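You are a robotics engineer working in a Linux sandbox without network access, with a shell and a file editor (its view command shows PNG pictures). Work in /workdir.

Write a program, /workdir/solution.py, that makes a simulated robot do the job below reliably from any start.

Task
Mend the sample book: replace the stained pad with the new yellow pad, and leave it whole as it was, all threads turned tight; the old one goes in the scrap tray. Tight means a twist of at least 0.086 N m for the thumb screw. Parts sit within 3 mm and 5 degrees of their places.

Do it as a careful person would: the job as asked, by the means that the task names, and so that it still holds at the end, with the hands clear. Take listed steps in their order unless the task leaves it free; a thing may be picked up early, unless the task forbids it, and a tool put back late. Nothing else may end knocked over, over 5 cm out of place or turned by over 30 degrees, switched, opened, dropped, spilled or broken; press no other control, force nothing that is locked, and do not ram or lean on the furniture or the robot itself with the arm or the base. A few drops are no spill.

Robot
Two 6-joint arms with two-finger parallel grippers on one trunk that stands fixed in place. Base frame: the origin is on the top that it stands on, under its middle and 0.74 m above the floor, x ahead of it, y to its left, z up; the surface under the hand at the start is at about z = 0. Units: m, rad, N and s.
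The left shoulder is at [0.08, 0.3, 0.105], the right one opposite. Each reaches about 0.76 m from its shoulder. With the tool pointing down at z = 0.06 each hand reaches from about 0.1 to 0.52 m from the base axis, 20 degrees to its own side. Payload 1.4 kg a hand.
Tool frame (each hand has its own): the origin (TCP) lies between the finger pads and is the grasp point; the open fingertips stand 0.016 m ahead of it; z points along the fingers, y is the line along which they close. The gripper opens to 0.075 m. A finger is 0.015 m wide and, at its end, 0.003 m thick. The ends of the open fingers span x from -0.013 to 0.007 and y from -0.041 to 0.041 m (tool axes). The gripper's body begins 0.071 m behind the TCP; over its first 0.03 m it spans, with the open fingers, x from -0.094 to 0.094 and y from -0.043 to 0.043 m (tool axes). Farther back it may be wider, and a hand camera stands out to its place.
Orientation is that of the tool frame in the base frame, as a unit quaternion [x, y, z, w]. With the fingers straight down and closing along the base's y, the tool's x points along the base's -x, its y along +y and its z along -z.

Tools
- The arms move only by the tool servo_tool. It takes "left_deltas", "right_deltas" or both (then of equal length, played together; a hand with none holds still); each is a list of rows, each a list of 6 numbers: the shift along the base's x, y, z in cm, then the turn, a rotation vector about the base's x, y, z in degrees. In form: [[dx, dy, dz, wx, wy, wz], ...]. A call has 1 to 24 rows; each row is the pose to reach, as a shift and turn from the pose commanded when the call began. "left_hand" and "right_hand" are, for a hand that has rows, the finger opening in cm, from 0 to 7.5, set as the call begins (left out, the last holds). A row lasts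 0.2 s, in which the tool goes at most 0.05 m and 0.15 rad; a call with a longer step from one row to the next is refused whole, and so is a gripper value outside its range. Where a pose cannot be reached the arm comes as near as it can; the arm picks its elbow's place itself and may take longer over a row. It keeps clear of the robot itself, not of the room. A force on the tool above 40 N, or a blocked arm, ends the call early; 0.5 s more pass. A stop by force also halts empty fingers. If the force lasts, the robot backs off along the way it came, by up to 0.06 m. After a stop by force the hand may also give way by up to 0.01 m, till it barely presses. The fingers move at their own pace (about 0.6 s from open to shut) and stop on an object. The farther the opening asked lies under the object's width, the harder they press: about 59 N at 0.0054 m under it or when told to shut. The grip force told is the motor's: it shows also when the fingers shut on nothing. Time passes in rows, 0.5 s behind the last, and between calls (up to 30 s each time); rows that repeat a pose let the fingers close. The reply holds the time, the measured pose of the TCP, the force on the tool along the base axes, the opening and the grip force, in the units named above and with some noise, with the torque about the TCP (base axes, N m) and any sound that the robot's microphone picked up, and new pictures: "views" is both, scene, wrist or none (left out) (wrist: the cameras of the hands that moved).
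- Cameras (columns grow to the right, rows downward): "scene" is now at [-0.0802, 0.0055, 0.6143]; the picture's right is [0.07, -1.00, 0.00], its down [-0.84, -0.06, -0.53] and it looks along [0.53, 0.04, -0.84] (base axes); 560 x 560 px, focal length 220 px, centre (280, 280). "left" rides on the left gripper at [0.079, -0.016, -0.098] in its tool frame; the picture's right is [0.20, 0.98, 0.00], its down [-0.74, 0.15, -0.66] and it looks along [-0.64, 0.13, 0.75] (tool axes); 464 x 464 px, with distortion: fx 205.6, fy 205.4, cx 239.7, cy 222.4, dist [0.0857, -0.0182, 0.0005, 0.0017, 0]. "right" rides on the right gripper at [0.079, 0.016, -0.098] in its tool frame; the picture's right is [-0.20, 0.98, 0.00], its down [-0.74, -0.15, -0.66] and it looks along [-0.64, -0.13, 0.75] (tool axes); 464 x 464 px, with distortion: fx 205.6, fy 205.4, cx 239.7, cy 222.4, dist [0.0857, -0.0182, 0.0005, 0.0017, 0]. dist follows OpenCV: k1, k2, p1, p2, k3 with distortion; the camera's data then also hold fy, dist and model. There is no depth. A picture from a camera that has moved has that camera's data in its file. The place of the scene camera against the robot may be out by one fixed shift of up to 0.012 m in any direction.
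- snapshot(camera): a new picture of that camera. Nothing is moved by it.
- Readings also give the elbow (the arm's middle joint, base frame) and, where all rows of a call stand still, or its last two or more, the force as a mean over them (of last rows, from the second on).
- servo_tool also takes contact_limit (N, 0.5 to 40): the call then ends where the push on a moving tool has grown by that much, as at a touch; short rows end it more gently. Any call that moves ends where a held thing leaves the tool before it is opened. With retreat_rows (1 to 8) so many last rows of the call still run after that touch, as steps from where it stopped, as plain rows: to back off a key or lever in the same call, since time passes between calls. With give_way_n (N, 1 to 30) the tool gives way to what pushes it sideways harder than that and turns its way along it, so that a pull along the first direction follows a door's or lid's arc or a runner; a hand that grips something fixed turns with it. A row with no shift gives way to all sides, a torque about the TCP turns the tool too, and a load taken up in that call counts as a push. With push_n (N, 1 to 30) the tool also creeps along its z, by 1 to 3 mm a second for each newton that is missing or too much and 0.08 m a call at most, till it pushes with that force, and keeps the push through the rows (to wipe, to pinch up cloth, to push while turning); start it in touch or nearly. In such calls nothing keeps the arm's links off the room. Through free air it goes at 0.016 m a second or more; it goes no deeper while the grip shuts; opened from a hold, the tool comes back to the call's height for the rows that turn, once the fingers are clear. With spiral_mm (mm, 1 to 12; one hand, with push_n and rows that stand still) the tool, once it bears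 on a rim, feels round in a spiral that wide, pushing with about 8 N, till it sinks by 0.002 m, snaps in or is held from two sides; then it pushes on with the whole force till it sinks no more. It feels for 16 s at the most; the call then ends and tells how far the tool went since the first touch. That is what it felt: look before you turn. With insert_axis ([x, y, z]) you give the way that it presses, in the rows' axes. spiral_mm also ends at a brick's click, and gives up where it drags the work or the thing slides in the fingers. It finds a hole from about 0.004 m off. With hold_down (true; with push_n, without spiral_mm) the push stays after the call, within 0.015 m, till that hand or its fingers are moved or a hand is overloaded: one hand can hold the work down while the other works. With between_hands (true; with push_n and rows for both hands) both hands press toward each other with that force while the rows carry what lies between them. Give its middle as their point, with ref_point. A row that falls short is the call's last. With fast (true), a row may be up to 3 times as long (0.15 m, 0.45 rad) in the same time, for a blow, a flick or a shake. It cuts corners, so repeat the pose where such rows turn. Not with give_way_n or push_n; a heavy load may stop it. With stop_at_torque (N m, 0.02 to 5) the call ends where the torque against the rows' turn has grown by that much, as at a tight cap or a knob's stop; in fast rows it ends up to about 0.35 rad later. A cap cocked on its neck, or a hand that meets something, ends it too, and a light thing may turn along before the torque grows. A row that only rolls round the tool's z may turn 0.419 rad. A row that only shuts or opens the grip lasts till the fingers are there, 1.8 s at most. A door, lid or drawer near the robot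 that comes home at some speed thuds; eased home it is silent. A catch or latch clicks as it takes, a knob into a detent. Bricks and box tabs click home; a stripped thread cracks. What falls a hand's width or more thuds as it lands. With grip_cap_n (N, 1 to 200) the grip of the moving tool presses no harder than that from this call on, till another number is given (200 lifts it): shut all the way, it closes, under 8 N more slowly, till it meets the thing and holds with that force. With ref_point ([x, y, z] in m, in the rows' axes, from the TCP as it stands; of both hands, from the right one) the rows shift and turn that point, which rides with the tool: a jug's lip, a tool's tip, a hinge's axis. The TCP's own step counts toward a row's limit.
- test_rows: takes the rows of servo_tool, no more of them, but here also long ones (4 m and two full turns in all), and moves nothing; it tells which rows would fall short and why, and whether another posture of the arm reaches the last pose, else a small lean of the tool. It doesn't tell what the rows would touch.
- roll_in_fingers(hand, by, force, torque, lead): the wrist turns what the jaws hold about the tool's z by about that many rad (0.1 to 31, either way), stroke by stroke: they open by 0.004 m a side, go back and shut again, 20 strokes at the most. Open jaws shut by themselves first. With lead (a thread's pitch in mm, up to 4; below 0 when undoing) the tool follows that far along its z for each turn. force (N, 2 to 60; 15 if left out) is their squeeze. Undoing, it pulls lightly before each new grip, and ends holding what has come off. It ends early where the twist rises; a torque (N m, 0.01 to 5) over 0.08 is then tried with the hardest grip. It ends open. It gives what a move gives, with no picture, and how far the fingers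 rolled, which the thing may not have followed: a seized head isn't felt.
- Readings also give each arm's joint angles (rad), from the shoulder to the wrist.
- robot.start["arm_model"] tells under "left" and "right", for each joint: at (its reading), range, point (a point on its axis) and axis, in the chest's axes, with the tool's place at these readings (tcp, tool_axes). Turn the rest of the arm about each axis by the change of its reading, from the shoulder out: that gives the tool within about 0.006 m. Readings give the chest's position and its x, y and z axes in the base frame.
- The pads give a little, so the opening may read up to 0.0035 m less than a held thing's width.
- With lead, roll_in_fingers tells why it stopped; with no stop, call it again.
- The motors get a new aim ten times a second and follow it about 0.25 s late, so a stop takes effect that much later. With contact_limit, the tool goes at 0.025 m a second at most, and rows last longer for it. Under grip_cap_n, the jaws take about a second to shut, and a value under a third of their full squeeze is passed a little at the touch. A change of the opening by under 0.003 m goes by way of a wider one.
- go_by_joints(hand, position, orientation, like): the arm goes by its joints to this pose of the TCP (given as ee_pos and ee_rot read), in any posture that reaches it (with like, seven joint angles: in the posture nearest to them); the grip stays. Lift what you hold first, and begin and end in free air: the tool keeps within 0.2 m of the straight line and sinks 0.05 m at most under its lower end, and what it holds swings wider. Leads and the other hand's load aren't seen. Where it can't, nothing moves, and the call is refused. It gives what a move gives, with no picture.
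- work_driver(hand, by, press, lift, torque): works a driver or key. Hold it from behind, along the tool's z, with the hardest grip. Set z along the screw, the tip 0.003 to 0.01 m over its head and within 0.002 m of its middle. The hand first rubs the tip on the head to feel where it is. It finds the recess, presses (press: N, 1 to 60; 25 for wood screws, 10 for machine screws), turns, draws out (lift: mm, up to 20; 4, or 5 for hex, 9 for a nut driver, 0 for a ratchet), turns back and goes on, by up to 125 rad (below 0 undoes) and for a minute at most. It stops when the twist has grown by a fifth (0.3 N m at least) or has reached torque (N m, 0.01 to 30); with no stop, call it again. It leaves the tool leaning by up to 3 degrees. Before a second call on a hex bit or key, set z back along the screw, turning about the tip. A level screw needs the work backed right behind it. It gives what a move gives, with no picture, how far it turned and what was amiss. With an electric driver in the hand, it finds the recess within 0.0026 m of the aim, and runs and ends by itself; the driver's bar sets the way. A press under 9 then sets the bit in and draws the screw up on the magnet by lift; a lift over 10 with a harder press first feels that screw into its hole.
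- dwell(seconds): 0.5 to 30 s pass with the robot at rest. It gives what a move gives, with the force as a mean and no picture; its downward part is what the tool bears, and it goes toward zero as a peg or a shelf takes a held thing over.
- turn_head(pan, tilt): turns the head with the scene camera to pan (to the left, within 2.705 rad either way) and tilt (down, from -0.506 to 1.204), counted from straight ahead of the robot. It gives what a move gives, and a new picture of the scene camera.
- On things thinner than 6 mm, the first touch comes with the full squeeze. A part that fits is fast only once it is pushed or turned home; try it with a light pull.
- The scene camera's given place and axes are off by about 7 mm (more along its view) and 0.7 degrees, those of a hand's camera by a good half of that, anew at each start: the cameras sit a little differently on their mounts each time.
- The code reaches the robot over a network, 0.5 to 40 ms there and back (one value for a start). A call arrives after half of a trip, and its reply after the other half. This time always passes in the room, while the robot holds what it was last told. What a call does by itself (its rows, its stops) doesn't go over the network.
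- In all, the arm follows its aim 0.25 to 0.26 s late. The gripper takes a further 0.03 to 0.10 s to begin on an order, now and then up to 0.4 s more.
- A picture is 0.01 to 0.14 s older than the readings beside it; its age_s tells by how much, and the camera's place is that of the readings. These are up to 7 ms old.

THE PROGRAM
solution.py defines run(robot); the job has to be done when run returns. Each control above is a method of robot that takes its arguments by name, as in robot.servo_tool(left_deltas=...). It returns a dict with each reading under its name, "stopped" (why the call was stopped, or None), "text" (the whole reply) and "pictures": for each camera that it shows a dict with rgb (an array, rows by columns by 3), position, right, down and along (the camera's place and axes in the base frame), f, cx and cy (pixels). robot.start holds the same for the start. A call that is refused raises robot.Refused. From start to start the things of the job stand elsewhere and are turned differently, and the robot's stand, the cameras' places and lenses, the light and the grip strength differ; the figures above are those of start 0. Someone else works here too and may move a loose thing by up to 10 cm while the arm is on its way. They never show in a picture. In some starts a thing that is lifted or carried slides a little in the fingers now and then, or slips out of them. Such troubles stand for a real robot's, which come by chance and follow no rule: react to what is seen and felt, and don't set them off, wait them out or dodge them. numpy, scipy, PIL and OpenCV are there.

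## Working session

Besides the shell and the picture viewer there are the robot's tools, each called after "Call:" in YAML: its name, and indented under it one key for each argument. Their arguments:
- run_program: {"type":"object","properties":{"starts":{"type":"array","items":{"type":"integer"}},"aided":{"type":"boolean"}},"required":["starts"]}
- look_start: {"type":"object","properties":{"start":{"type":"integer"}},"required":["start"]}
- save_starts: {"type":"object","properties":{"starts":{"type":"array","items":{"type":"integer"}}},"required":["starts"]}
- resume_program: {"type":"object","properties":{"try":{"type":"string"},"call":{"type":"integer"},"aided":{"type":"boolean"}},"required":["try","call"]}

Start 0 reads:
time_s: 0.0
left_ee_pos: [0.3976, 0.2944, 0.1069]
left_ee_rot: [-0.002, 1.0, -0.005, -0.003]
left_ft_force: [0.9, -0.6, -0.5]
left_ft_torque: [-0.02, 0.0, 0.03]
left_gripper_width: 0.0751
left_gripper_force: 0.2
left_joint angles: [0.009, 0.433, 0.0, 1.368, 1.346, 1.56, 0.014]
left_elbow: [0.1923, 0.2987, 0.3431]
right_ee_pos: [0.398, -0.2941, 0.1248]
right_ee_rot: [0.002, 1.0, 0.004, -0.004]
right_ft_force: [-1.2, 0.5, -0.4]
right_ft_torque: [0.05, 0.0, -0.01]
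right_gripper_width: 0.0748
right_gripper_force: 0.2
right_joint angles: [0.01, 0.443, 0.0, 1.285, 1.424, 1.562, 0.014]
right_elbow: [0.1928, -0.2998, 0.3449]
chest position: [-0.0, 0.0001, 0.105]
chest axes: [[1.0, 0.0, 0.0], [0.0, 1.0, 0.0], [0.0, 0.0, 1.0]]
head pan, tilt: [0.068, 1.007]
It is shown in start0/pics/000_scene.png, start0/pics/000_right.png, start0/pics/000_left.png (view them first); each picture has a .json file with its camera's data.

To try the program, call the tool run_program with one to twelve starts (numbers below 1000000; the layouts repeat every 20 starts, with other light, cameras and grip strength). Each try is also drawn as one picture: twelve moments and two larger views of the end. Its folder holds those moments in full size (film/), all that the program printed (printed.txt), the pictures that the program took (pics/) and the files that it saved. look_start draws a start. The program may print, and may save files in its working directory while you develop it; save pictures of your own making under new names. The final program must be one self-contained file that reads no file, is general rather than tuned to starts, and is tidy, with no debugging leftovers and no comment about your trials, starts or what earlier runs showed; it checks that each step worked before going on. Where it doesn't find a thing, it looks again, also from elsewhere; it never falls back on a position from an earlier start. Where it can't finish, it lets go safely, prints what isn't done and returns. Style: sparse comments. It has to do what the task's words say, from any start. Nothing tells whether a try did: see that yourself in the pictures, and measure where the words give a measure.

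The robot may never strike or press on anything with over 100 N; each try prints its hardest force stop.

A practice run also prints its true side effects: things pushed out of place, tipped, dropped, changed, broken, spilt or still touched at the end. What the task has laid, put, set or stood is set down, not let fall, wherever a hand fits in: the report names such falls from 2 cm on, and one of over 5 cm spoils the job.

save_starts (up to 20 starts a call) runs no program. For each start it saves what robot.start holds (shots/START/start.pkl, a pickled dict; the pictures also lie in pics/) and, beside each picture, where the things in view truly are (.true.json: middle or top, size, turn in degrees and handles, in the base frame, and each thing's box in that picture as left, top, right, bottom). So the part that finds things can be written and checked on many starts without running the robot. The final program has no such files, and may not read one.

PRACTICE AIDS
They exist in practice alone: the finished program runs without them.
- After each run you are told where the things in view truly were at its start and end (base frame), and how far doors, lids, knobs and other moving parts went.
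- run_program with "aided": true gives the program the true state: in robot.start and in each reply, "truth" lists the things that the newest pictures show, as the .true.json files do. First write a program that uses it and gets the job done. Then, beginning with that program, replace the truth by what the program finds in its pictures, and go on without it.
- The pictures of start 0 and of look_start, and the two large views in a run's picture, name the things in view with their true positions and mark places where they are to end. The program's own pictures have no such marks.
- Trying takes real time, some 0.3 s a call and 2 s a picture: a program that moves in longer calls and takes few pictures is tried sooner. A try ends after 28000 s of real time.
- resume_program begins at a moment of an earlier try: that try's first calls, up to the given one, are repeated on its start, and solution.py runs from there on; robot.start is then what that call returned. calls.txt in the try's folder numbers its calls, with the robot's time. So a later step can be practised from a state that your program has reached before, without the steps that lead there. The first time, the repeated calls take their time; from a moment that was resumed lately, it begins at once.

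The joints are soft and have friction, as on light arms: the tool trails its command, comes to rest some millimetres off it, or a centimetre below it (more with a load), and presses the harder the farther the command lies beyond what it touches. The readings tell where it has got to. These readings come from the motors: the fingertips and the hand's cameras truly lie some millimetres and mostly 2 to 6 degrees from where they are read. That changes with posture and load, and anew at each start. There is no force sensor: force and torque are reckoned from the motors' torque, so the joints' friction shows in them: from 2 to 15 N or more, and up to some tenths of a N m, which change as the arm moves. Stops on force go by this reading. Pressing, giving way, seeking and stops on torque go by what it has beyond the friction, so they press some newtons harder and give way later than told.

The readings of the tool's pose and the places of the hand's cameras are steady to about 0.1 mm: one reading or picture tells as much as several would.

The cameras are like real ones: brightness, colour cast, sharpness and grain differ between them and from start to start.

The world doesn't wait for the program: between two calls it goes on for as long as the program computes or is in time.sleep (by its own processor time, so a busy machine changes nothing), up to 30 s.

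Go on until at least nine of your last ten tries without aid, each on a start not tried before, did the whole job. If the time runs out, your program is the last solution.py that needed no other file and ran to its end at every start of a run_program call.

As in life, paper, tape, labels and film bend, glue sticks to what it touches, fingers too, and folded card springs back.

```bash
cd /workdir; ls -laR . | head -50; cat start0/pics/*.json; nproc; free -g; python3 -V
```

```text
.:
total 16
drwxr-xr-x  4 agent agent 4096 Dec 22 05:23 .
drwxr-xr-x 22 root  root  4096 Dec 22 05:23 ..
drwxr-xr-x  2 agent agent 4096 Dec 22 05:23 pics
drwxr-xr-x  3 agent agent 4096 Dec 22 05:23 start0

./pics:
total 8
drwxr-xr-x 2 agent agent 4096 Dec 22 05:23 .
drwxr-xr-x 4 agent agent 4096 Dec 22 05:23 ..

./start0:
total 12
drwxr-xr-x 3 agent agent 4096 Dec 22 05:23 .
drwxr-xr-x 4 agent agent 4096 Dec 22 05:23 ..
drwxr-xr-x 2 agent agent 4096 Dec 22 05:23 pics

./start0/pics:
total 984
drwxr-xr-x 2 agent agent   4096 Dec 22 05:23 .
drwxr-xr-x 3 agent agent   4096 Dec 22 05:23 ..
-rw-r--r-- 1 agent agent    277 Jan  1  1970 000_left.json
-rw-r--r-- 1 agent agent 274437 Jan  1  1970 000_left.png
-rw-r--r-- 1 agent agent    277 Jan  1  1970 000_right.json
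-rw-r--r-- 1 agent agent 269541 Jan  1  1970 000_right.png
-rw-r--r-- 1 agent agent    199 Jan  1  1970 000_scene.json
-rw-r--r-- 1 agent agent 437133 Jan  1  1970 000_scene.png
{"position": [0.3193, 0.2789, 0.2052], "right": [-0.2063, 0.9784, -0.0102], "down": [0.7418, 0.1632, 0.6505], "along": [0.6382, 0.1266, -0.7594], "f": 205.6, "cx": 239.7, "cy": 222.4, "fy": 205.4, "dist": [0.0857, -0.0182, 0.0005, 0.0017, 0], "model": "radial", "age_s": 0.049}{"position": [0.3205, -0.2793, 0.2243], "right": [0.2068, 0.9783, 0.0065], "down": [0.7437, -0.1615, 0.6487], "along": [0.6356, -0.1294, -0.761], "f": 205.6, "cx": 239.7, "cy": 222.4, "fy": 205.4, "dist": [0.0857, -0.0182, 0.0005, 0.0017, 0], "model": "radial", "age_s": 0.043}{"position": [-0.0802, 0.0055, 0.6143], "right": [0.0685, -0.9977, 0.0], "down": [-0.8429, -0.0579, -0.5349], "along": [0.5336, 0.0366, -0.8449], "f": 219.5, "cx": 280.0, "cy": 280.0, "age_s": 0.045}2
               total        used        free      shared  buff/cache   available
Mem:               3           0           3           0           0           3
Swap:              0           0           0
Python 3.13.15
```

View /workdir/start0/pics/000_scene.png

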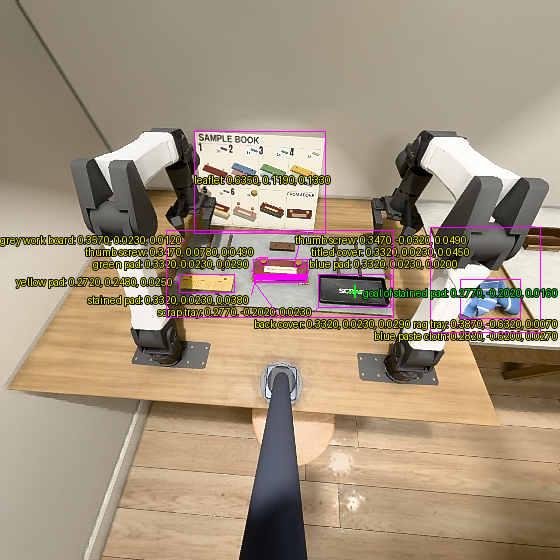

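View /workdir/start0/pics/000_right.png

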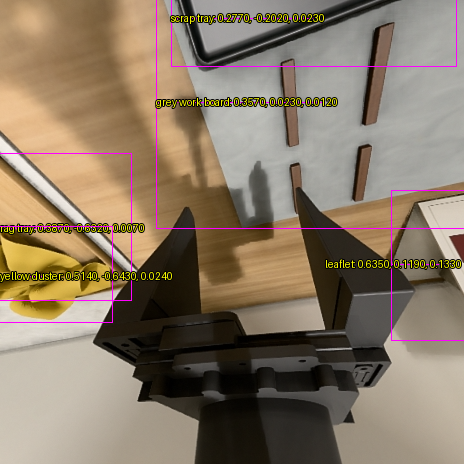

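View /workdir/start0/pics/000_left.png

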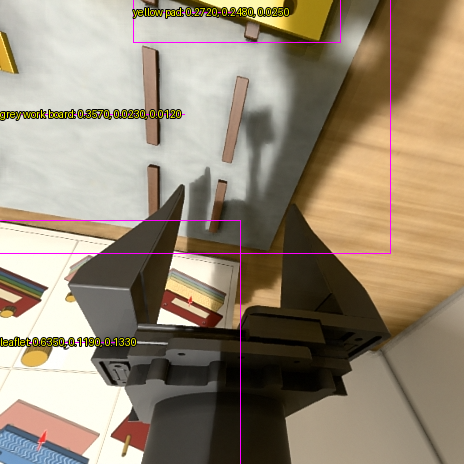

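Call:
save_starts:
  starts: [0,1,2,3,4,5,6,7,8,9,10,11,12,13,14,15,16,17,18,19]

```text
shots/0: start.pkl, pics/000_scene.true.json, pics/000_right.true.json, pics/000_left.true.json
shots/1: start.pkl, pics/000_scene.true.json, pics/000_right.true.json, pics/000_left.true.json
shots/2: start.pkl, pics/000_scene.true.json, pics/000_right.true.json, pics/000_left.true.json
shots/3: start.pkl, pics/000_scene.true.json, pics/000_right.true.json, pics/000_left.true.json
shots/4: start.pkl, pics/000_scene.true.json, pics/000_right.true.json, pics/000_left.true.json
shots/5: start.pkl, pics/000_scene.true.json, pics/000_right.true.json, pics/000_left.true.json
shots/6: start.pkl, pics/000_scene.true.json, pics/000_right.true.json, pics/000_left.true.json
shots/7: start.pkl, pics/000_scene.true.json, pics/000_right.true.json, pics/000_left.true.json
shots/8: start.pkl, pics/000_scene.true.json, pics/000_right.true.json, pics/000_left.true.json
shots/9: start.pkl, pics/000_scene.true.json, pics/000_right.true.json, pics/000_left.true.json
shots/10: start.pkl, pics/000_scene.true.json, pics/000_right.true.json, pics/000_left.true.json
shots/11: start.pkl, pics/000_scene.true.json, pics/000_right.true.json, pics/000_left.true.json
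shots/12: start.pkl, pics/000_scene.true.json, pics/000_right.true.json, pics/000_left.true.json
shots/13: start.pkl, pics/000_scene.true.json, pics/000_right.true.json, pics/000_left.true.json
shots/14: start.pkl, pics/000_scene.true.json, pics/000_right.true.json, pics/000_left.true.json
shots/15: start.pkl, pics/000_scene.true.json, pics/000_right.true.json, pics/000_left.true.json
shots/16: start.pkl, pics/000_scene.true.json, pics/000_right.true.json, pics/000_left.true.json
shots/17: start.pkl, pics/000_scene.true.json, pics/000_right.true.json, pics/000_left.true.json
shots/18: start.pkl, pics/000_scene.true.json, pics/000_right.true.json, pics/000_left.true.json
shots/19: start.pkl, pics/000_scene.true.json, pics/000_right.true.json, pics/000_left.true.json
```

Call:
look_start:
  start: 1

```text
time_s: 0.0
left_ee_pos: [0.3968, 0.2939, 0.117]
left_ee_rot: [-0.002, 1.0, -0.005, -0.003]
left_ft_force: [0.9, -0.6, -0.8]
left_ft_torque: [0.0, -0.04, -0.02]
left_gripper_width: 0.0752
left_gripper_force: 0.1
left_joint angles: [0.012, 0.431, 0.0, 1.33, 1.386, 1.56, 0.014]
left_elbow: [0.1918, 0.2961, 0.3448]
right_ee_pos: [0.3984, -0.2944, 0.1242]
right_ee_rot: [0.003, 1.0, 0.006, -0.004]
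right_ft_force: [-1.3, 0.7, -0.6]
right_ft_torque: [0.0, -0.01, 0.0]
right_gripper_width: 0.075
right_gripper_force: 0.2
right_joint angles: [0.009, 0.443, 0.0, 1.286, 1.421, 1.559, 0.016]
right_elbow: [0.1936, -0.2993, 0.3442]
chest position: [-0.0001, -0.0, 0.1051]
chest axes: [[1.0, 0.0, 0.0], [0.0, 1.0, 0.0], [0.0, 0.0, 1.0]]
head pan, tilt: [0.096, 0.977]
pictures: runs/002_start1/pics/000_scene.png, runs/002_start1/pics/000_right.png, runs/002_start1/pics/000_left.png
```

```bash
cd /workdir; cat shots/0/pics/000_scene.true.json; echo; python3 -c "
import pickle
d=pickle.load(open('shots/0/start.pkl','rb'))
for k,v in d.items():
    if k=='pictures':
        for c,p in v.items(): print(c,{a:(b if a!='rgb' else b.shape) for a,b in p.items()})
    else: print(k,':',v)
"; pip list 2>/dev/null
```

```text
{"time_s": 0.0, "things": [{"name": "blue pad", "centre": [0.332, 0.023, 0.02], "size": [0.16, 0.052, 0.009], "yaw": -90.0, "tilt": 0, "foot_top_z": [0.016, 0.025], "box": [255, 276, 305, 281]}, {"name": "green pad", "centre": [0.332, 0.023, 0.029], "size": [0.16, 0.052, 0.009], "yaw": -90.0, "tilt": 0, "foot_top_z": [0.025, 0.034], "box": [255, 275, 305, 279]}, {"name": "yellow pad", "centre": [0.272, 0.248, 0.025], "size": [0.16, 0.052, 0.009], "yaw": -90.0, "tilt": 0, "foot_top_z": [0.02, 0.029], "box": [179, 274, 234, 292]}, {"name": "titled cover", "centre": [0.332, 0.023, 0.045], "size": [0.166, 0.058, 0.004], "yaw": -90.0, "tilt": 0, "foot_top_z": [0.043, 0.047], "box": [253, 259, 307, 277]}, {"name": "thumb screw", "centre": [0.347, 0.078, 0.049], "size": [0.022, 0.022, 0.021], "yaw": -90.0, "tilt": 0, "foot_top_z": [0.039, 0.06], "box": [260, 257, 267, 265]}, {"name": "thumb screw", "centre": [0.347, -0.032, 0.049], "size": [0.022, 0.022, 0.021], "yaw": -90.0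, "tilt": 0, "foot_top_z": [0.039, 0.06], "box": [295, 259, 302, 267]}, {"name": "stained pad", "centre": [0.332, 0.023, 0.038], "size": [0.16, 0.052, 0.009], "yaw": -90.0, "tilt": 0, "foot_top_z": [0.034, 0.043], "box": [255, 274, 306, 278]}, {"name": "scrap tray", "top": [0.277, -0.202, 0.016], "size": [0.196, 0.086], "yaw": -90.0}, {"name": "scrap tray", "centre": [0.277, -0.202, 0.023], "size": [0.205, 0.095, 0.022], "yaw": -90.0, "tilt": 0, "foot_top_z": [0.012, 0.034], "box": [318, 274, 390, 307]}, {"name": "leaflet", "centre": [0.635, 0.119, 0.133], "size": [0.42, 0.193, 0.265], "yaw": -92.0, "tilt": 0, "foot_top_z": [0.0, 0.265], "box": [194, 131, 325, 233]}, {"name": "grey work board", "centre": [0.357, 0.023, 0.012], "size": [0.68, 0.3, 0.024], "yaw": -90.0, "tilt": 0, "foot_top_z": [0.0, 0.024], "box": [166, 230, 393, 317]}, {"name": "back cover", "centre": [0.332, 0.023, 0.029], "size": [0.166, 0.058, 0.034], "yaw": -90.0, "tilt": 0, "foot_top_z": [0.012, 0.046], "box": [254, 276, 306, 282]}, {"name": "blue paste cloth", "centre": [0.282, -0.62, 0.027], "corners": [[0.351, -0.654, 0.006], [0.231, -0.511, 0.012], [0.21, -0.544, 0.02], [0.302, -0.696, 0.006]], "top_z": 0.067, "own_corners": [[0.344, -0.62, 0.015], [0.302, -0.696, 0.006], [0.351, -0.654, 0.006], [0.242, -0.529, 0.001]], "lies_open": 0.2, "box": [460, 279, 520, 318]}, {"name": "rag tray", "centre": [0.387, -0.632, 0.007], "size": [0.19, 0.4, 0.014], "yaw": -90.0, "tilt": 0, "foot_top_z": [0.0, 0.014], "box": [430, 227, 540, 332]}, {"name": "yellow duster", "centre": [0.514, -0.643, 0.024], "corners": [[0.565, -0.721, 0.006], [0.57, -0.567, 0.017], [0.421, -0.615, 0.007], [0.434, -0.681, 0.006]], "top_z": 0.057, "own_corners": [[0.421, -0.615, 0.007], [0.455, -0.665, 0.006], [0.565, -0.721, 0.006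], [0.52, -0.542, 0.016]], "lies_open": 0.25}]}
stopped : None
text : time_s: 0.0
left_ee_pos: [0.3976, 0.2944, 0.1069]
left_ee_rot: [-0.002, 1.0, -0.005, -0.003]
left_ft_force: [0.9, -0.6, -0.5]
left_ft_torque: [-0.02, 0.0, 0.03]
left_gripper_width: 0.0751
left_gripper_force: 0.2
left_joint angles: [0.009, 0.433, 0.0, 1.368, 1.346, 1.56, 0.014]
left_elbow: [0.1923, 0.2987, 0.3431]
right_ee_pos: [0.398, -0.2941, 0.1248]
right_ee_rot: [0.002, 1.0, 0.004, -0.004]
right_ft_force: [-1.2, 0.5, -0.4]
right_ft_torque: [0.05, 0.0, -0.01]
right_gripper_width: 0.0748
right_gripper_force: 0.2
right_joint angles: [0.01, 0.443, 0.0, 1.285, 1.424, 1.562, 0.014]
right_elbow: [0.1928, -0.2998, 0.3449]
chest position: [-0.0, 0.0001, 0.105]
chest axes: [[1.0, 0.0, 0.0], [0.0, 1.0, 0.0], [0.0, 0.0, 1.0]]
head pan, tilt: [0.068, 1.007]
time_s : 0.0
left_ee_pos : [0.3976, 0.2944, 0.1069]
left_ee_rot : [-0.002, 1.0, -0.005, -0.003]
left_ft_force : [0.9, -0.6, -0.5]
left_ft_torque : [-0.02, 0.0, 0.03]
left_gripper_width : 0.0751
left_gripper_force : 0.2
left_joint angles : [0.009, 0.433, 0.0, 1.368, 1.346, 1.56, 0.014]
left_elbow : [0.1923, 0.2987, 0.3431]
right_ee_pos : [0.398, -0.2941, 0.1248]
right_ee_rot : [0.002, 1.0, 0.004, -0.004]
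right_ft_force : [-1.2, 0.5, -0.4]
right_ft_torque : [0.05, 0.0, -0.01]
right_gripper_width : 0.0748
right_gripper_force : 0.2
right_joint angles : [0.01, 0.443, 0.0, 1.285, 1.424, 1.562, 0.014]
right_elbow : [0.1928, -0.2998, 0.3449]
chest position : [-0.0, 0.0001, 0.105]
chest axes : [[1.0, 0.0, 0.0], [0.0, 1.0, 0.0], [0.0, 0.0, 1.0]]
head pan, tilt : [0.068, 1.007]
scene {'position': array([-0.0802,  0.0055,  0.6143]), 'right': array([ 0.0685, -0.9977,  0.    ]), 'down': array([-0.8429, -0.0579, -0.5349]), 'along': array([ 0.5336,  0.0366, -0.8449]), 'f': 219.5, 'cx': 280.0, 'cy': 280.0, 'age_s': 0.045, 'rgb': (560, 560, 3)}
right {'position': array([ 0.3205, -0.2793,  0.2243]), 'right': array([0.2068, 0.9783, 0.0065]), 'down': array([ 0.7437, -0.1615,  0.6487]), 'along': array([ 0.6356, -0.1294, -0.761 ]), 'f': 205.6, 'cx': 239.7, 'cy': 222.4, 'fy': 205.4, 'dist': array([ 0.0857, -0.0182,  0.0005,  0.0017,  0.    ]), 'model': 'radial', 'age_s': 0.043, 'rgb': (464, 464, 3)}
left {'position': array([0.3193, 0.2789, 0.2052]), 'right': array([-0.2063,  0.9784, -0.0102]), 'down': array([0.7418, 0.1632, 0.6505]), 'along': array([ 0.6382,  0.1266, -0.7594]), 'f': 205.6, 'cx': 239.7, 'cy': 222.4, 'fy': 205.4, 'dist': array([ 0.0857, -0.0182,  0.0005,  0.0017,  0.    ]), 'model': 'radial', 'age_s': 0.049, 'rgb': (464, 464, 3)}
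arm_model : {'left': {'at': [0.0096, 0.43337, 0.0, 1.36851, 1.34547, 1.5598, 0.01326], 'range': [[-2.58309, 3.01942], [-1.53589, 2.05949], [0.0, 0.0], [0.03491, 3.05433], [-1.53589, 1.53589], [0.03491, 3.10669], [-2.05949, 2.05949]], 'point': [[0.06, 0.3, -0.0409], [0.08, 0.2998, 0.0], [0.08, 0.2998, 0.0], [0.1908, 0.2987, 0.2396], [0.4431, 0.2963, 0.2419], [0.4821, 0.296, 0.1677], [0.4424, 0.296, 0.1326]], 'axis': [[0.0, 0.0, -1.0], [0.0095, 1.0, 0.0], [0.0, 0.0, 0.0], [0.0095, 1.0, 0.0], [0.0095, 1.0, 0.0], [0.9999, -0.0095, -0.0057], [0.0058, 0.011, 0.9999]], 'slides': [False, False, False, False, False, False, False], 'tcp': [0.3977, 0.2944, 0.0019], 'tool_axes': [[-1.0, -0.0037, 0.0059], [-0.0037, 0.9999, -0.0109], [-0.0058, -0.011, -0.9999]]}, 'right': {'at': [0.01065, 0.44262, 0.0, 1.28404, 1.42419, 1.56172, 0.01414], 'range': [[-2.58309, 3.01942], [-1.53589, 2.05949], [0.0, 0.0], [0.03491, 3.05433], [-1.53589, 1.53589], [0.03491, 3.10669], [-2.05949, 2.05949]], 'point': [[0.06, -0.3, -0.0409], [0.08, -0.2998, 0.0], [0.08, -0.2998, 0.0], [0.1931, -0.2986, 0.2386], [0.4444, -0.2959, 0.2598], [0.4832, -0.2955, 0.1855], [0.4434, -0.2956, 0.1505]], 'axis': [[0.0, 0.0, 1.0], [-0.0106, 0.9999, 0.0], [0.0, 0.0, 0.0], [-0.0106, 0.9999, 0.0], [-0.0106, 0.9999, 0.0], [-0.9999, -0.0106, 0.0092], [-0.0093, 0.009, -0.9999]], 'slides': [False, False, False, False, False, False, False], 'tcp': [0.3982, -0.2943, 0.02], 'tool_axes': [[-1.0, 0.0036, 0.0093], [0.0037, 1.0, 0.009], [-0.0093, 0.009, -0.9999]]}}
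```

View /workdir/runs/002_start1/pics/000_scene.png

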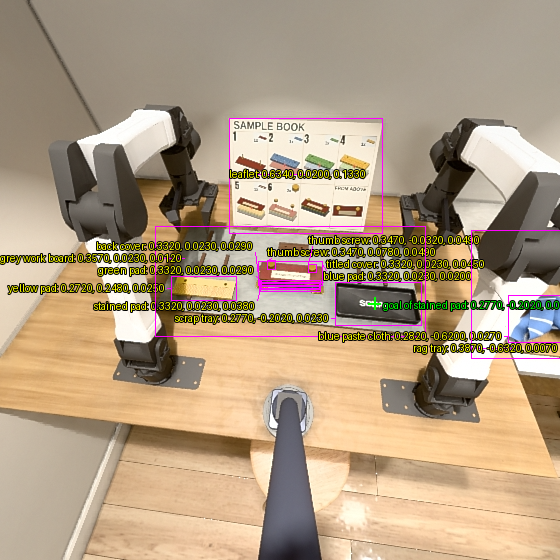

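```bash
cd /workdir; python3 -c "
import json,pickle
for s in range(20):
    t=json.load(open(f'shots/{s}/pics/000_scene.true.json'))
    d=pickle.load(open(f'shots/{s}/start.pkl','rb'))
    print('---',s,d['left_ee_pos'],d['right_ee_pos'],d['head pan, tilt'],d['pictures']['scene']['position'],d['pictures']['scene']['f'],d['pictures']['left']['f'])
    for th in t['things']:
        if 'centre' in th: print('   ',th['name'],th['centre'],th.get('size'),th.get('yaw'))
" > /tmp/l.txt; head -150 /tmp/l.txt; python3 -c "import cv2,scipy,numpy;print(cv2.__version__,scipy.__version__,numpy.__version__)"; python3 -c "import matplotlib"; python3 -c "import torch"; python3 -c "import mujoco"; which gcc
```

```text
--- 0 [0.3976, 0.2944, 0.1069] [0.398, -0.2941, 0.1248] [0.068, 1.007] [-0.0802  0.0055  0.6143] 219.5 205.6
    blue pad [0.332, 0.023, 0.02] [0.16, 0.052, 0.009] -90.0
    green pad [0.332, 0.023, 0.029] [0.16, 0.052, 0.009] -90.0
    yellow pad [0.272, 0.248, 0.025] [0.16, 0.052, 0.009] -90.0
    titled cover [0.332, 0.023, 0.045] [0.166, 0.058, 0.004] -90.0
    thumb screw [0.347, 0.078, 0.049] [0.022, 0.022, 0.021] -90.0
    thumb screw [0.347, -0.032, 0.049] [0.022, 0.022, 0.021] -90.0
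    stained pad [0.332, 0.023, 0.038] [0.16, 0.052, 0.009] -90.0
    scrap tray [0.277, -0.202, 0.023] [0.205, 0.095, 0.022] -90.0
    leaflet [0.635, 0.119, 0.133] [0.42, 0.193, 0.265] -92.0
    grey work board [0.357, 0.023, 0.012] [0.68, 0.3, 0.024] -90.0
    back cover [0.332, 0.023, 0.029] [0.166, 0.058, 0.034] -90.0
    blue paste cloth [0.282, -0.62, 0.027] None None
    rag tray [0.387, -0.632, 0.007] [0.19, 0.4, 0.014] -90.0
    yellow duster [0.514, -0.643, 0.024] None None
--- 1 [0.3968, 0.2939, 0.117] [0.3984, -0.2944, 0.1242] [0.096, 0.977] [-0.0781  0.0078  0.6166] 259.9 205.6
    blue pad [0.332, 0.023, 0.02] [0.16, 0.052, 0.009] -90.0
    green pad [0.332, 0.023, 0.029] [0.16, 0.052, 0.009] -90.0
    yellow pad [0.272, 0.248, 0.025] [0.16, 0.052, 0.009] -90.0
    titled cover [0.332, 0.023, 0.045] [0.166, 0.058, 0.004] -90.0
    thumb screw [0.347, 0.078, 0.049] [0.022, 0.022, 0.021] -90.0
    thumb screw [0.347, -0.032, 0.049] [0.022, 0.022, 0.021] -90.0
    stained pad [0.332, 0.023, 0.038] [0.16, 0.052, 0.009] -90.0
    scrap tray [0.277, -0.202, 0.023] [0.205, 0.095, 0.022] -90.0
    grey work board [0.357, 0.023, 0.012] [0.68, 0.3, 0.024] -90.0
    back cover [0.332, 0.023, 0.029] [0.166, 0.058, 0.034] -90.0
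    leaflet [0.634, 0.02, 0.133] [0.42, 0.193, 0.265] -87.0
    blue paste cloth [0.282, -0.62, 0.027] None None
    rag tray [0.387, -0.632, 0.007] [0.19, 0.4, 0.014] -90.0
    yellow duster [0.514, -0.643, 0.024] None None
--- 2 [0.398, 0.2939, 0.1169] [0.3982, -0.2949, 0.1246] [-0.017, 1.011] [-0.0803 -0.0014  0.614 ] 261.8 205.6
    blue pad [0.332, 0.023, 0.02] [0.16, 0.052, 0.009] -90.0
    green pad [0.332, 0.023, 0.029] [0.16, 0.052, 0.009] -90.0
    yellow pad [0.272, 0.248, 0.025] [0.16, 0.052, 0.009] -90.0
    titled cover [0.332, 0.023, 0.045] [0.166, 0.058, 0.004] -90.0
    thumb screw [0.347, 0.078, 0.049] [0.022, 0.022, 0.021] -90.0
    thumb screw [0.347, -0.032, 0.049] [0.022, 0.022, 0.021] -90.0
    stained pad [0.332, 0.023, 0.038] [0.16, 0.052, 0.009] -90.0
    scrap tray [0.277, -0.202, 0.023] [0.205, 0.095, 0.022] -90.0
    grey work board [0.357, 0.023, 0.012] [0.68, 0.3, 0.024] -90.0
    leaflet [0.637, 0.113, 0.133] [0.42, 0.193, 0.265] -87.0
    back cover [0.332, 0.023, 0.029] [0.166, 0.058, 0.034] -90.0
    blue paste cloth [0.282, -0.62, 0.027] None None
    rag tray [0.387, -0.632, 0.007] [0.19, 0.4, 0.014] -90.0
    yellow duster [0.514, -0.643, 0.024] None None
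--- 3 [0.3985, 0.2939, 0.1172] [0.3984, -0.2945, 0.1248] [-0.056, 0.981] [-0.0781 -0.0046  0.6163] 279.9 205.6
    blue pad [0.332, -0.027, 0.02] [0.16, 0.052, 0.009] -90.0
    green pad [0.332, -0.027, 0.029] [0.16, 0.052, 0.009] -90.0
    yellow pad [0.272, 0.198, 0.025] [0.16, 0.052, 0.009] -90.0
    titled cover [0.332, -0.027, 0.045] [0.166, 0.058, 0.004] -90.0
    thumb screw [0.347, 0.028, 0.049] [0.022, 0.022, 0.021] -90.0
    thumb screw [0.347, -0.082, 0.049] [0.022, 0.022, 0.021] -90.0
    stained pad [0.332, -0.027, 0.038] [0.16, 0.052, 0.009] -90.0
    scrap tray [0.277, -0.252, 0.023] [0.205, 0.095, 0.022] -90.0
    grey work board [0.357, -0.027, 0.012] [0.68, 0.3, 0.024] -90.0
    back cover [0.332, -0.027, 0.029] [0.166, 0.058, 0.034] -90.0
    leaflet [0.648, -0.024, 0.133] [0.42, 0.193, 0.265] -90.0
    blue paste cloth [0.282, -0.67, 0.027] None None
    rag tray [0.387, -0.682, 0.007] [0.19, 0.4, 0.014] -90.0
    yellow duster [0.514, -0.693, 0.024] None None
--- 4 [0.3975, 0.2941, 0.1172] [0.3984, -0.295, 0.1246] [0.126, 1.012] [-0.081   0.01    0.6139] 217.5 205.6
    blue pad [0.332, 0.073, 0.02] [0.16, 0.052, 0.009] -90.0
    green pad [0.332, 0.073, 0.029] [0.16, 0.052, 0.009] -90.0
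    yellow pad [0.272, 0.298, 0.025] [0.16, 0.052, 0.009] -90.0
    titled cover [0.332, 0.073, 0.045] [0.166, 0.058, 0.004] -90.0
    thumb screw [0.347, 0.128, 0.049] [0.022, 0.022, 0.021] -90.0
    thumb screw [0.347, 0.018, 0.049] [0.022, 0.022, 0.021] -90.0
    stained pad [0.332, 0.073, 0.038] [0.16, 0.052, 0.009] -90.0
    scrap tray [0.277, -0.152, 0.023] [0.205, 0.095, 0.022] -90.0
    grey work board [0.357, 0.073, 0.012] [0.68, 0.3, 0.024] -90.0
    back cover [0.332, 0.073, 0.029] [0.166, 0.058, 0.034] -90.0
    rag tray [0.387, -0.582, 0.007] [0.19, 0.4, 0.014] -90.0
    blue paste cloth [0.282, -0.57, 0.027] None None
    leaflet [0.641, 0.073, 0.133] [0.42, 0.193, 0.265] -90.0
    yellow duster [0.514, -0.593, 0.024] None None
--- 5 [0.3974, 0.2935, 0.1218] [0.3962, -0.2951, 0.126] [0.246, 1.141] [-0.0935  0.0168  0.6042] 256.5 205.6
    blue pad [0.282, 0.123, 0.02] [0.16, 0.052, 0.009] -90.0
    green pad [0.282, 0.123, 0.029] [0.16, 0.052, 0.009] -90.0
    yellow pad [0.222, 0.348, 0.025] [0.16, 0.052, 0.009] -90.0
    titled cover [0.282, 0.123, 0.045] [0.166, 0.058, 0.004] -90.0
    thumb screw [0.297, 0.178, 0.049] [0.022, 0.022, 0.021] -90.0
    thumb screw [0.297, 0.068, 0.049] [0.022, 0.022, 0.021] -90.0
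    stained pad [0.282, 0.123, 0.038] [0.16, 0.052, 0.009] -90.0
    grey work board [0.307, 0.123, 0.012] [0.68, 0.3, 0.024] -90.0
    back cover [0.282, 0.123, 0.029] [0.166, 0.058, 0.034] -90.0
    leaflet [0.592, 0.131, 0.133] [0.42, 0.193, 0.265] -92.0
    rag tray [0.337, -0.532, 0.007] [0.19, 0.4, 0.014] -90.0
    scrap tray [0.227, -0.102, 0.023] [0.205, 0.095, 0.022] -90.0
    yellow duster [0.464, -0.543, 0.024] None None
    blue paste cloth [0.232, -0.52, 0.027] None None
--- 6 [0.3977, 0.2932, 0.1202] [0.398, -0.295, 0.1251] [0.019, 1.101] [-0.0879  0.0014  0.607 ] 229.7 205.6
    blue pad [0.332, 0.073, 0.02] [0.16, 0.052, 0.009] -90.0
    green pad [0.332, 0.073, 0.029] [0.16, 0.052, 0.009] -90.0
    yellow pad [0.272, 0.298, 0.025] [0.16, 0.052, 0.009] -90.0
    titled cover [0.332, 0.073, 0.045] [0.166, 0.058, 0.004] -90.0
    thumb screw [0.347, 0.128, 0.049] [0.022, 0.022, 0.021] -90.0
    thumb screw [0.347, 0.018, 0.049] [0.022, 0.022, 0.021] -90.0
    stained pad [0.332, 0.073, 0.038] [0.16, 0.052, 0.009] -90.0
    scrap tray [0.277, -0.152, 0.023] [0.205, 0.095, 0.022] -90.0
    grey work board [0.357, 0.073, 0.012] [0.68, 0.3, 0.024] -90.0
    back cover [0.332, 0.073, 0.029] [0.166, 0.058, 0.034] -90.0
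    leaflet [0.645, 0.097, 0.133] [0.42, 0.193, 0.265] -89.0
    rag tray [0.387, -0.582, 0.007] [0.19, 0.4, 0.014] -90.0
    blue paste cloth [0.282, -0.57, 0.027] None None
    yellow duster [0.514, -0.593, 0.024] None None
--- 7 [0.3977, 0.2942, 0.1179] [0.3977, -0.2945, 0.1254] [0.257, 1.004] [-0.0824  0.0203  0.6146] 259.2 205.6
    blue pad [0.332, 0.123, 0.02] [0.16, 0.052, 0.009] -90.0
    green pad [0.332, 0.123, 0.029] [0.16, 0.052, 0.009] -90.0
    yellow pad [0.272, 0.348, 0.025] [0.16, 0.052, 0.009] -90.0
    titled cover [0.332, 0.123, 0.045] [0.166, 0.058, 0.004] -90.0
    thumb screw [0.347, 0.178, 0.049] [0.022, 0.022, 0.021] -90.0
    thumb screw [0.347, 0.068, 0.049] [0.022, 0.022, 0.021] -90.0
    stained pad [0.332, 0.123, 0.038] [0.16, 0.052, 0.009] -90.0
    grey work board [0.357, 0.123, 0.012] [0.68, 0.3, 0.024] -90.0
    back cover [0.332, 0.123, 0.029] [0.166, 0.058, 0.034] -90.0
    scrap tray [0.277, -0.102, 0.023] [0.205, 0.095, 0.022] -90.0
    rag tray [0.387, -0.532, 0.007] [0.19, 0.4, 0.014] -90.0
    blue paste cloth [0.282, -0.52, 0.027] None None
    leaflet [0.637, 0.117, 0.133] [0.42, 0.193, 0.265] -93.0
    yellow duster [0.514, -0.543, 0.024] None None
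--- 8 [0.3976, 0.2934, 0.1176] [0.3979, -0.2944, 0.1255] [0.052, 0.965] [-0.0768  0.0044  0.6176] 238.4 205.6
    blue pad [0.332, 0.023, 0.02] [0.16, 0.052, 0.009] -90.0
    green pad [0.332, 0.023, 0.029] [0.16, 0.052, 0.009] -90.0
    yellow pad [0.272, 0.248, 0.025] [0.16, 0.052, 0.009] -90.0
    titled cover [0.332, 0.023, 0.045] [0.166, 0.058, 0.004] -90.0
    thumb screw [0.347, 0.078, 0.049] [0.022, 0.022, 0.021] -90.0
    thumb screw [0.347, -0.032, 0.049] [0.022, 0.022, 0.021] -90.0
    stained pad [0.332, 0.023, 0.038] [0.16, 0.052, 0.009] -90.0
    scrap tray [0.277, -0.202, 0.023] [0.205, 0.095, 0.022] -90.0
    grey work board [0.357, 0.023, 0.012] [0.68, 0.3, 0.024] -90.0
    back cover [0.332, 0.023, 0.029] [0.166, 0.058, 0.034] -90.0
    blue paste cloth [0.282, -0.62, 0.027] None None
    rag tray [0.387, -0.632, 0.007] [0.19, 0.4, 0.014] -90.0
    leaflet [0.648, -0.016, 0.133] [0.42, 0.193, 0.265] -91.0
    yellow duster [0.514, -0.643, 0.024] None None
--- 9 [0.397, 0.294, 0.1169] [0.3978, -0.2948, 0.1246] [0.188, 0.976] [-0.079   0.0155  0.6167] 260.0 205.6
    blue pad [0.332, 0.073, 0.02] [0.16, 0.052, 0.009] -90.0
    green pad [0.332, 0.073, 0.029] [0.16, 0.052, 0.009] -90.0
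    yellow pad [0.272, 0.298, 0.025] [0.16, 0.052, 0.009] -90.0
    titled cover [0.332, 0.073, 0.045] [0.166, 0.058, 0.004] -90.0
    thumb screw [0.347, 0.128, 0.049] [0.022, 0.022, 0.021] -90.0
    thumb screw [0.347, 0.018, 0.049] [0.022, 0.022, 0.021] -90.0
    stained pad [0.332, 0.073, 0.038] [0.16, 0.052, 0.009] -90.0
    scrap tray [0.277, -0.152, 0.023] [0.205, 0.095, 0.022] -90.0
    grey work board [0.357, 0.073, 0.012] [0.68, 0.3, 0.024] -90.0
    back cover [0.332, 0.073, 0.029] [0.166, 0.058, 0.034] -90.0
    rag tray [0.387, -0.582, 0.007] [0.19, 0.4, 0.014] -90.0
    blue paste cloth [0.282, -0.57, 0.027] None None
    yellow duster [0.514, -0.593, 0.024] None None
    leaflet [0.635, 0.018, 0.133] [0.42, 0.193, 0.265] -93.0
4.12.0 1.16.1 2.3.5Traceback (most recent call last):
  File "<string>", line 1, in <module>
    import matplotlib
ModuleNotFoundError: No module named 'matplotlib'
Traceback (most recent call last):
  File "<string>", line 1, in <module>
    import torch
ModuleNotFoundError: No module named 'torch'
which: no gcc in (/usr/local/sbin:/usr/local/bin:/usr/sbin:/usr/bin:/sbin:/bin)
```

```bash
cd /workdir; mkdir -p tmp; python3 -c "
import pickle,cv2,numpy as np
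ims=[]
for s in range(20):
    d=pickle.load(open(f'shots/{s}/start.pkl','rb'))
    im=d['pictures']['scene']['rgb'][100:360,120:460].copy()
    cv2.putText(im,str(s),(5,20),0,0.7,(255,0,0),2)
    ims.append(im)
M=np.vstack([np.hstack(ims[i*4:i*4+4]) for i in range(5)])
cv2.imwrite('tmp/all.png',M[...,::-1])
d=pickle.load(open(f'shots/1/start.pkl','rb'))
cv2.imwrite('tmp/z.png',cv2.resize(d['pictures']['scene']['rgb'][110:345,150:440,::-1],None,fx=4.5,fy=4.5,interpolation=cv2.INTER_CUBIC))
"
```

```text
(no output)
```

View /workdir/tmp/all.png

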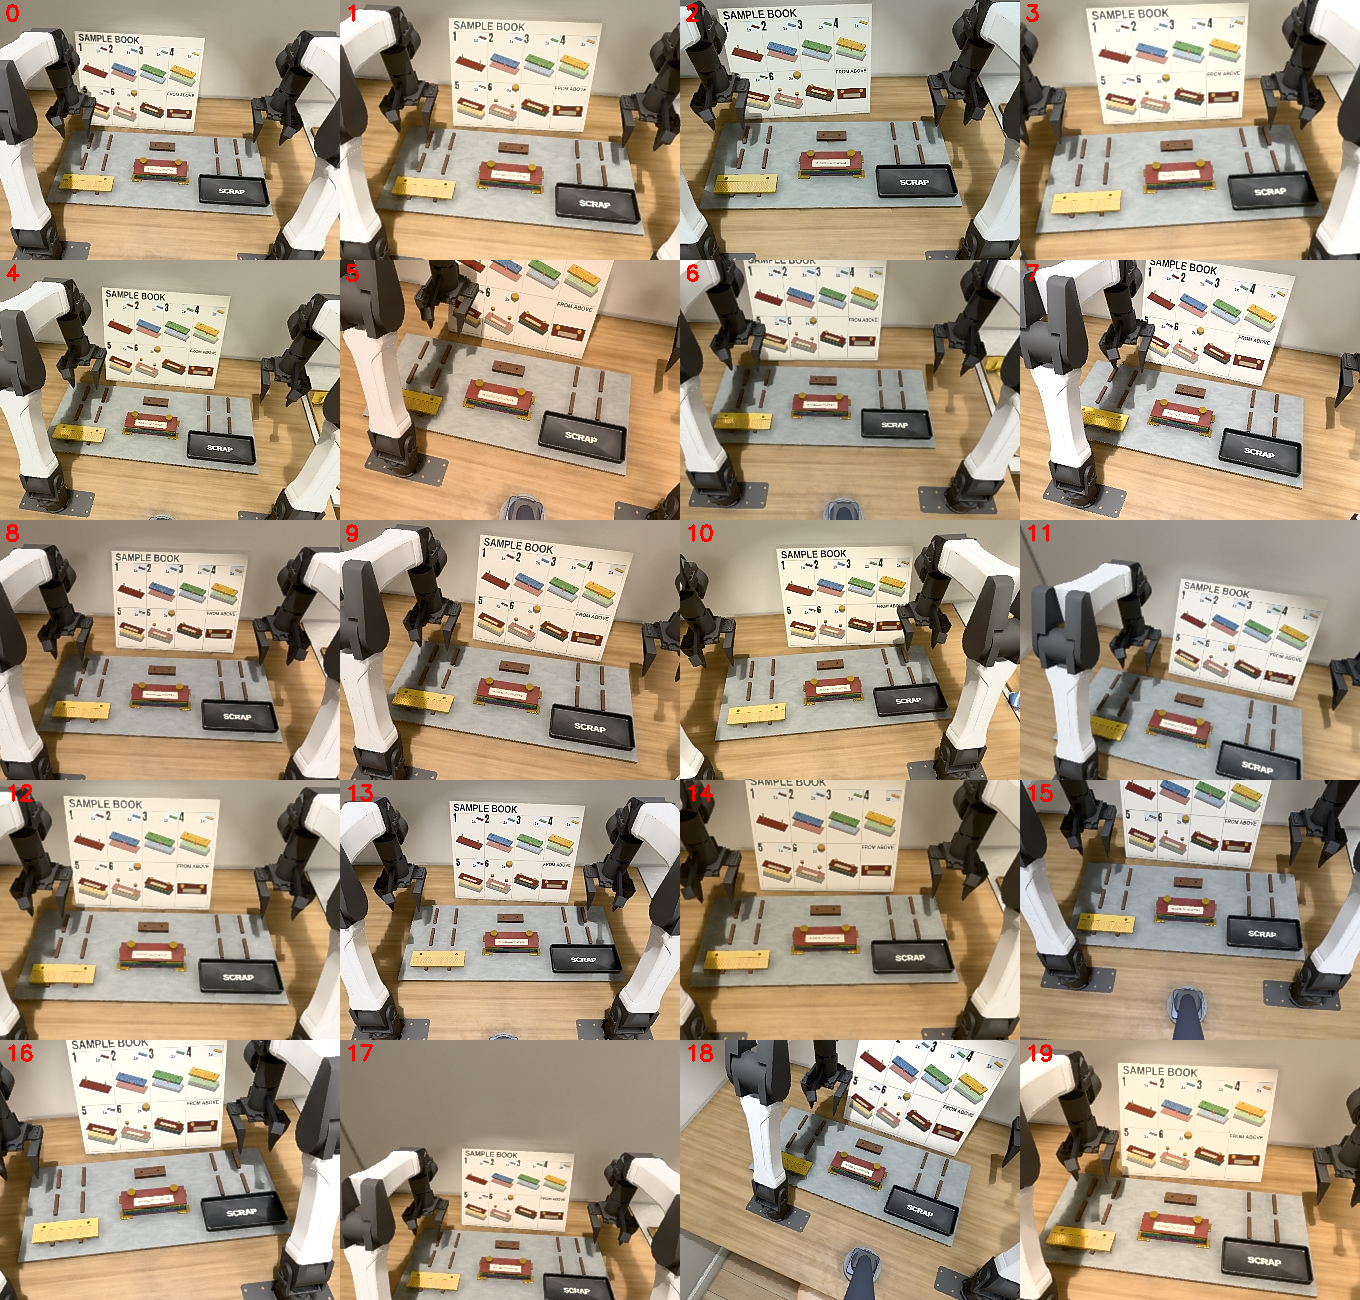

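View /workdir/tmp/z.png

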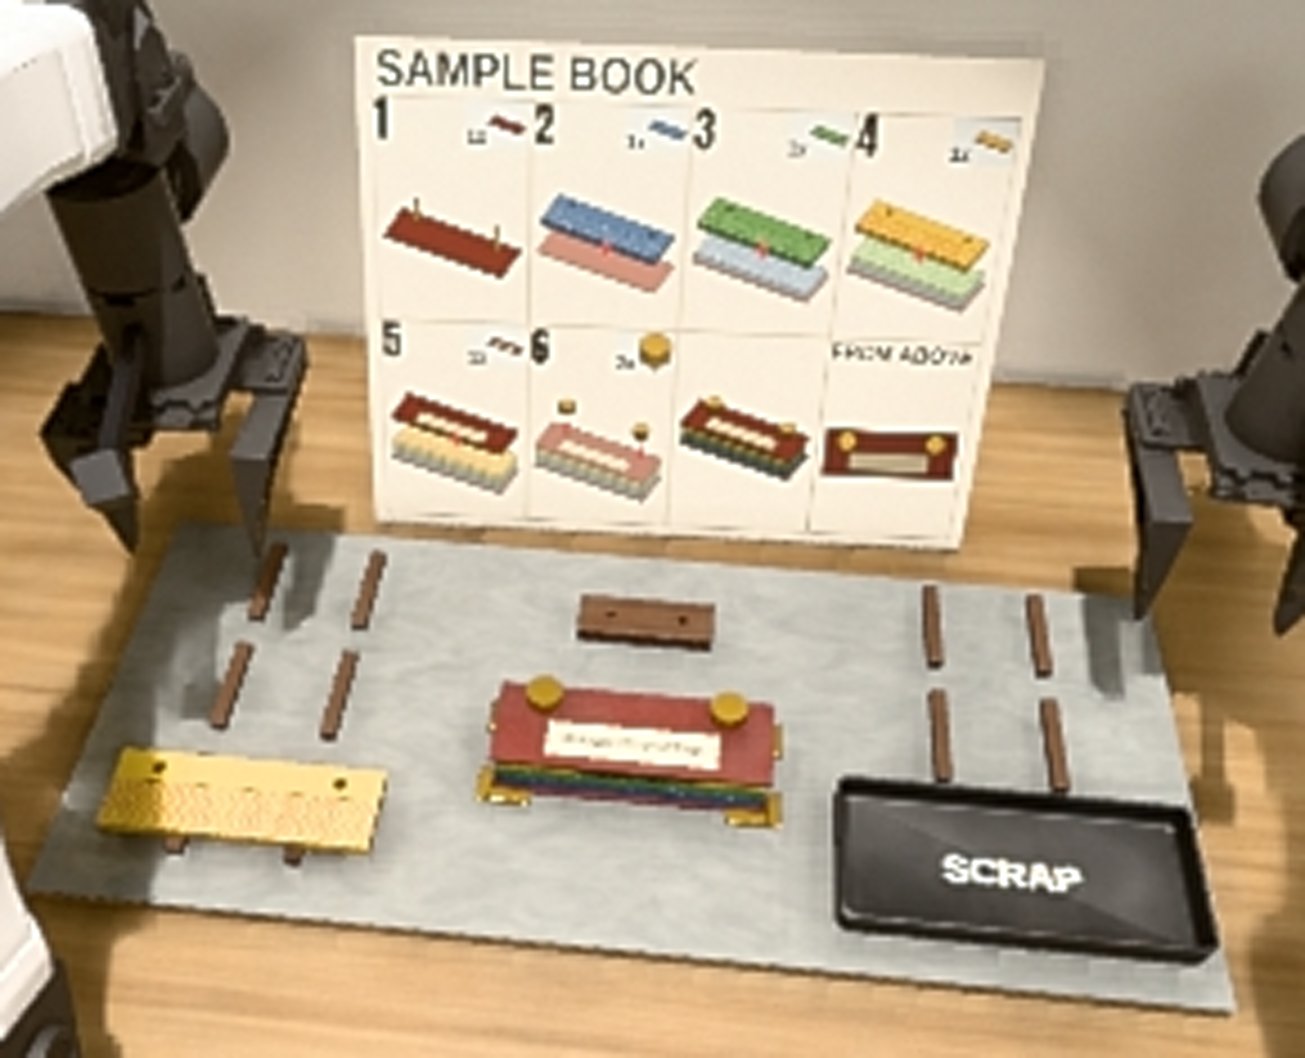

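```bash
cd /workdir; grep -E -- "---|back cover|yellow pad|scrap|leaflet" /tmp/l.txt | sed -n 51,200p | cut -c1-150
```

```text
--- 10 [0.3977, 0.2938, 0.1171] [0.3984, -0.2952, 0.1251] [-0.094, 1.0] [-0.0797 -0.0076  0.6149] 236.4 205.6
    yellow pad [0.272, 0.198, 0.025] [0.16, 0.052, 0.009] -90.0
    scrap tray [0.277, -0.252, 0.023] [0.205, 0.095, 0.022] -90.0
    back cover [0.332, -0.027, 0.029] [0.166, 0.058, 0.034] -90.0
    leaflet [0.634, -0.1, 0.133] [0.42, 0.193, 0.265] -93.0
--- 11 [0.3971, 0.2948, 0.1168] [0.3981, -0.2948, 0.1242] [0.295, 0.901] [-0.0757  0.0255  0.6232] 242.7 205.6
    yellow pad [0.222, 0.348, 0.025] [0.16, 0.052, 0.009] -90.0
    back cover [0.282, 0.123, 0.029] [0.166, 0.058, 0.034] -90.0
    scrap tray [0.227, -0.102, 0.023] [0.205, 0.095, 0.022] -90.0
    leaflet [0.591, 0.016, 0.133] [0.42, 0.193, 0.265] -91.0
--- 12 [0.3978, 0.2933, 0.1177] [0.3986, -0.294, 0.1248] [0.017, 0.976] [-0.0776  0.0015  0.6167] 269.4 205.6
    yellow pad [0.272, 0.248, 0.025] [0.16, 0.052, 0.009] -90.0
    scrap tray [0.277, -0.202, 0.023] [0.205, 0.095, 0.022] -90.0
    back cover [0.332, 0.023, 0.029] [0.166, 0.058, 0.034] -90.0
    leaflet [0.627, 0.059, 0.133] [0.42, 0.193, 0.265] -90.0
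--- 13 [0.3985, 0.2944, 0.1176] [0.3974, -0.2944, 0.1253] [0.01, 1.044] [-0.0829  0.0008  0.6114] 226.4 205.6
    yellow pad [0.272, 0.198, 0.025] [0.16, 0.052, 0.009] -90.0
    scrap tray [0.277, -0.252, 0.023] [0.205, 0.095, 0.022] -90.0
    back cover [0.332, -0.027, 0.029] [0.166, 0.058, 0.034] -90.0
    leaflet [0.636, -0.038, 0.133] [0.42, 0.193, 0.265] -93.0
--- 14 [0.3978, 0.2942, 0.1177] [0.3981, -0.2946, 0.1252] [-0.026, 1.026] [-0.0815 -0.0021  0.6127] 254.5 205.6
    yellow pad [0.272, 0.248, 0.025] [0.16, 0.052, 0.009] -90.0
    scrap tray [0.277, -0.202, 0.023] [0.205, 0.095, 0.022] -90.0
    back cover [0.332, 0.023, 0.029] [0.166, 0.058, 0.034] -90.0
    leaflet [0.63, 0.017, 0.133] [0.42, 0.193, 0.265] -92.0
--- 15 [0.3975, 0.2934, 0.1173] [0.3974, -0.2947, 0.1246] [0.065, 1.199] [-0.0969  0.0041  0.6003] 230.0 205.6
    yellow pad [0.222, 0.248, 0.025] [0.16, 0.052, 0.009] -90.0
    scrap tray [0.227, -0.202, 0.023] [0.205, 0.095, 0.022] -90.0
    back cover [0.282, 0.023, 0.029] [0.166, 0.058, 0.034] -90.0
    leaflet [0.581, 0.028, 0.133] [0.42, 0.193, 0.265] -93.0
--- 16 [0.3976, 0.2941, 0.1057] [0.3979, -0.2945, 0.1244] [-0.117, 1.016] [-0.0812 -0.0092  0.6135] 270.6 205.6
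    yellow pad [0.272, 0.198, 0.025] [0.16, 0.052, 0.009] -90.0
    scrap tray [0.277, -0.252, 0.023] [0.205, 0.095, 0.022] -90.0
    back cover [0.332, -0.027, 0.029] [0.166, 0.058, 0.034] -90.0
    leaflet [0.638, -0.052, 0.133] [0.42, 0.193, 0.265] -93.0
--- 17 [0.3978, 0.2937, 0.1133] [0.3976, -0.2947, 0.1249] [0.075, 0.777] [-0.0642  0.0073  0.6347] 215.8 205.6
    yellow pad [0.272, 0.248, 0.025] [0.16, 0.052, 0.009] -90.0
    scrap tray [0.277, -0.202, 0.023] [0.205, 0.095, 0.022] -90.0
    back cover [0.332, 0.023, 0.029] [0.166, 0.058, 0.034] -90.0
    leaflet [0.637, 0.005, 0.133] [0.42, 0.193, 0.265] -91.0
--- 18 [0.3968, 0.2941, 0.1131] [0.3989, -0.2945, 0.1247] [0.401, 1.201] [-0.1019  0.0248  0.6004] 212.5 205.6
    yellow pad [0.222, 0.348, 0.025] [0.16, 0.052, 0.009] -90.0
    back cover [0.282, 0.123, 0.029] [0.166, 0.058, 0.034] -90.0
    scrap tray [0.227, -0.102, 0.023] [0.205, 0.095, 0.022] -90.0
    leaflet [0.579, 0.049, 0.133] [0.42, 0.193, 0.265] -91.0
--- 19 [0.3969, 0.2935, 0.1182] [0.3974, -0.2951, 0.1255] [0.147, 0.937] [-0.0756  0.0125  0.62  ] 280.3 205.6
    yellow pad [0.272, 0.298, 0.025] [0.16, 0.052, 0.009] -90.0
    scrap tray [0.277, -0.152, 0.023] [0.205, 0.095, 0.022] -90.0
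    back cover [0.332, 0.073, 0.029] [0.166, 0.058, 0.034] -90.0
    leaflet [0.635, 0.062, 0.133] [0.42, 0.193, 0.265] -86.0
```

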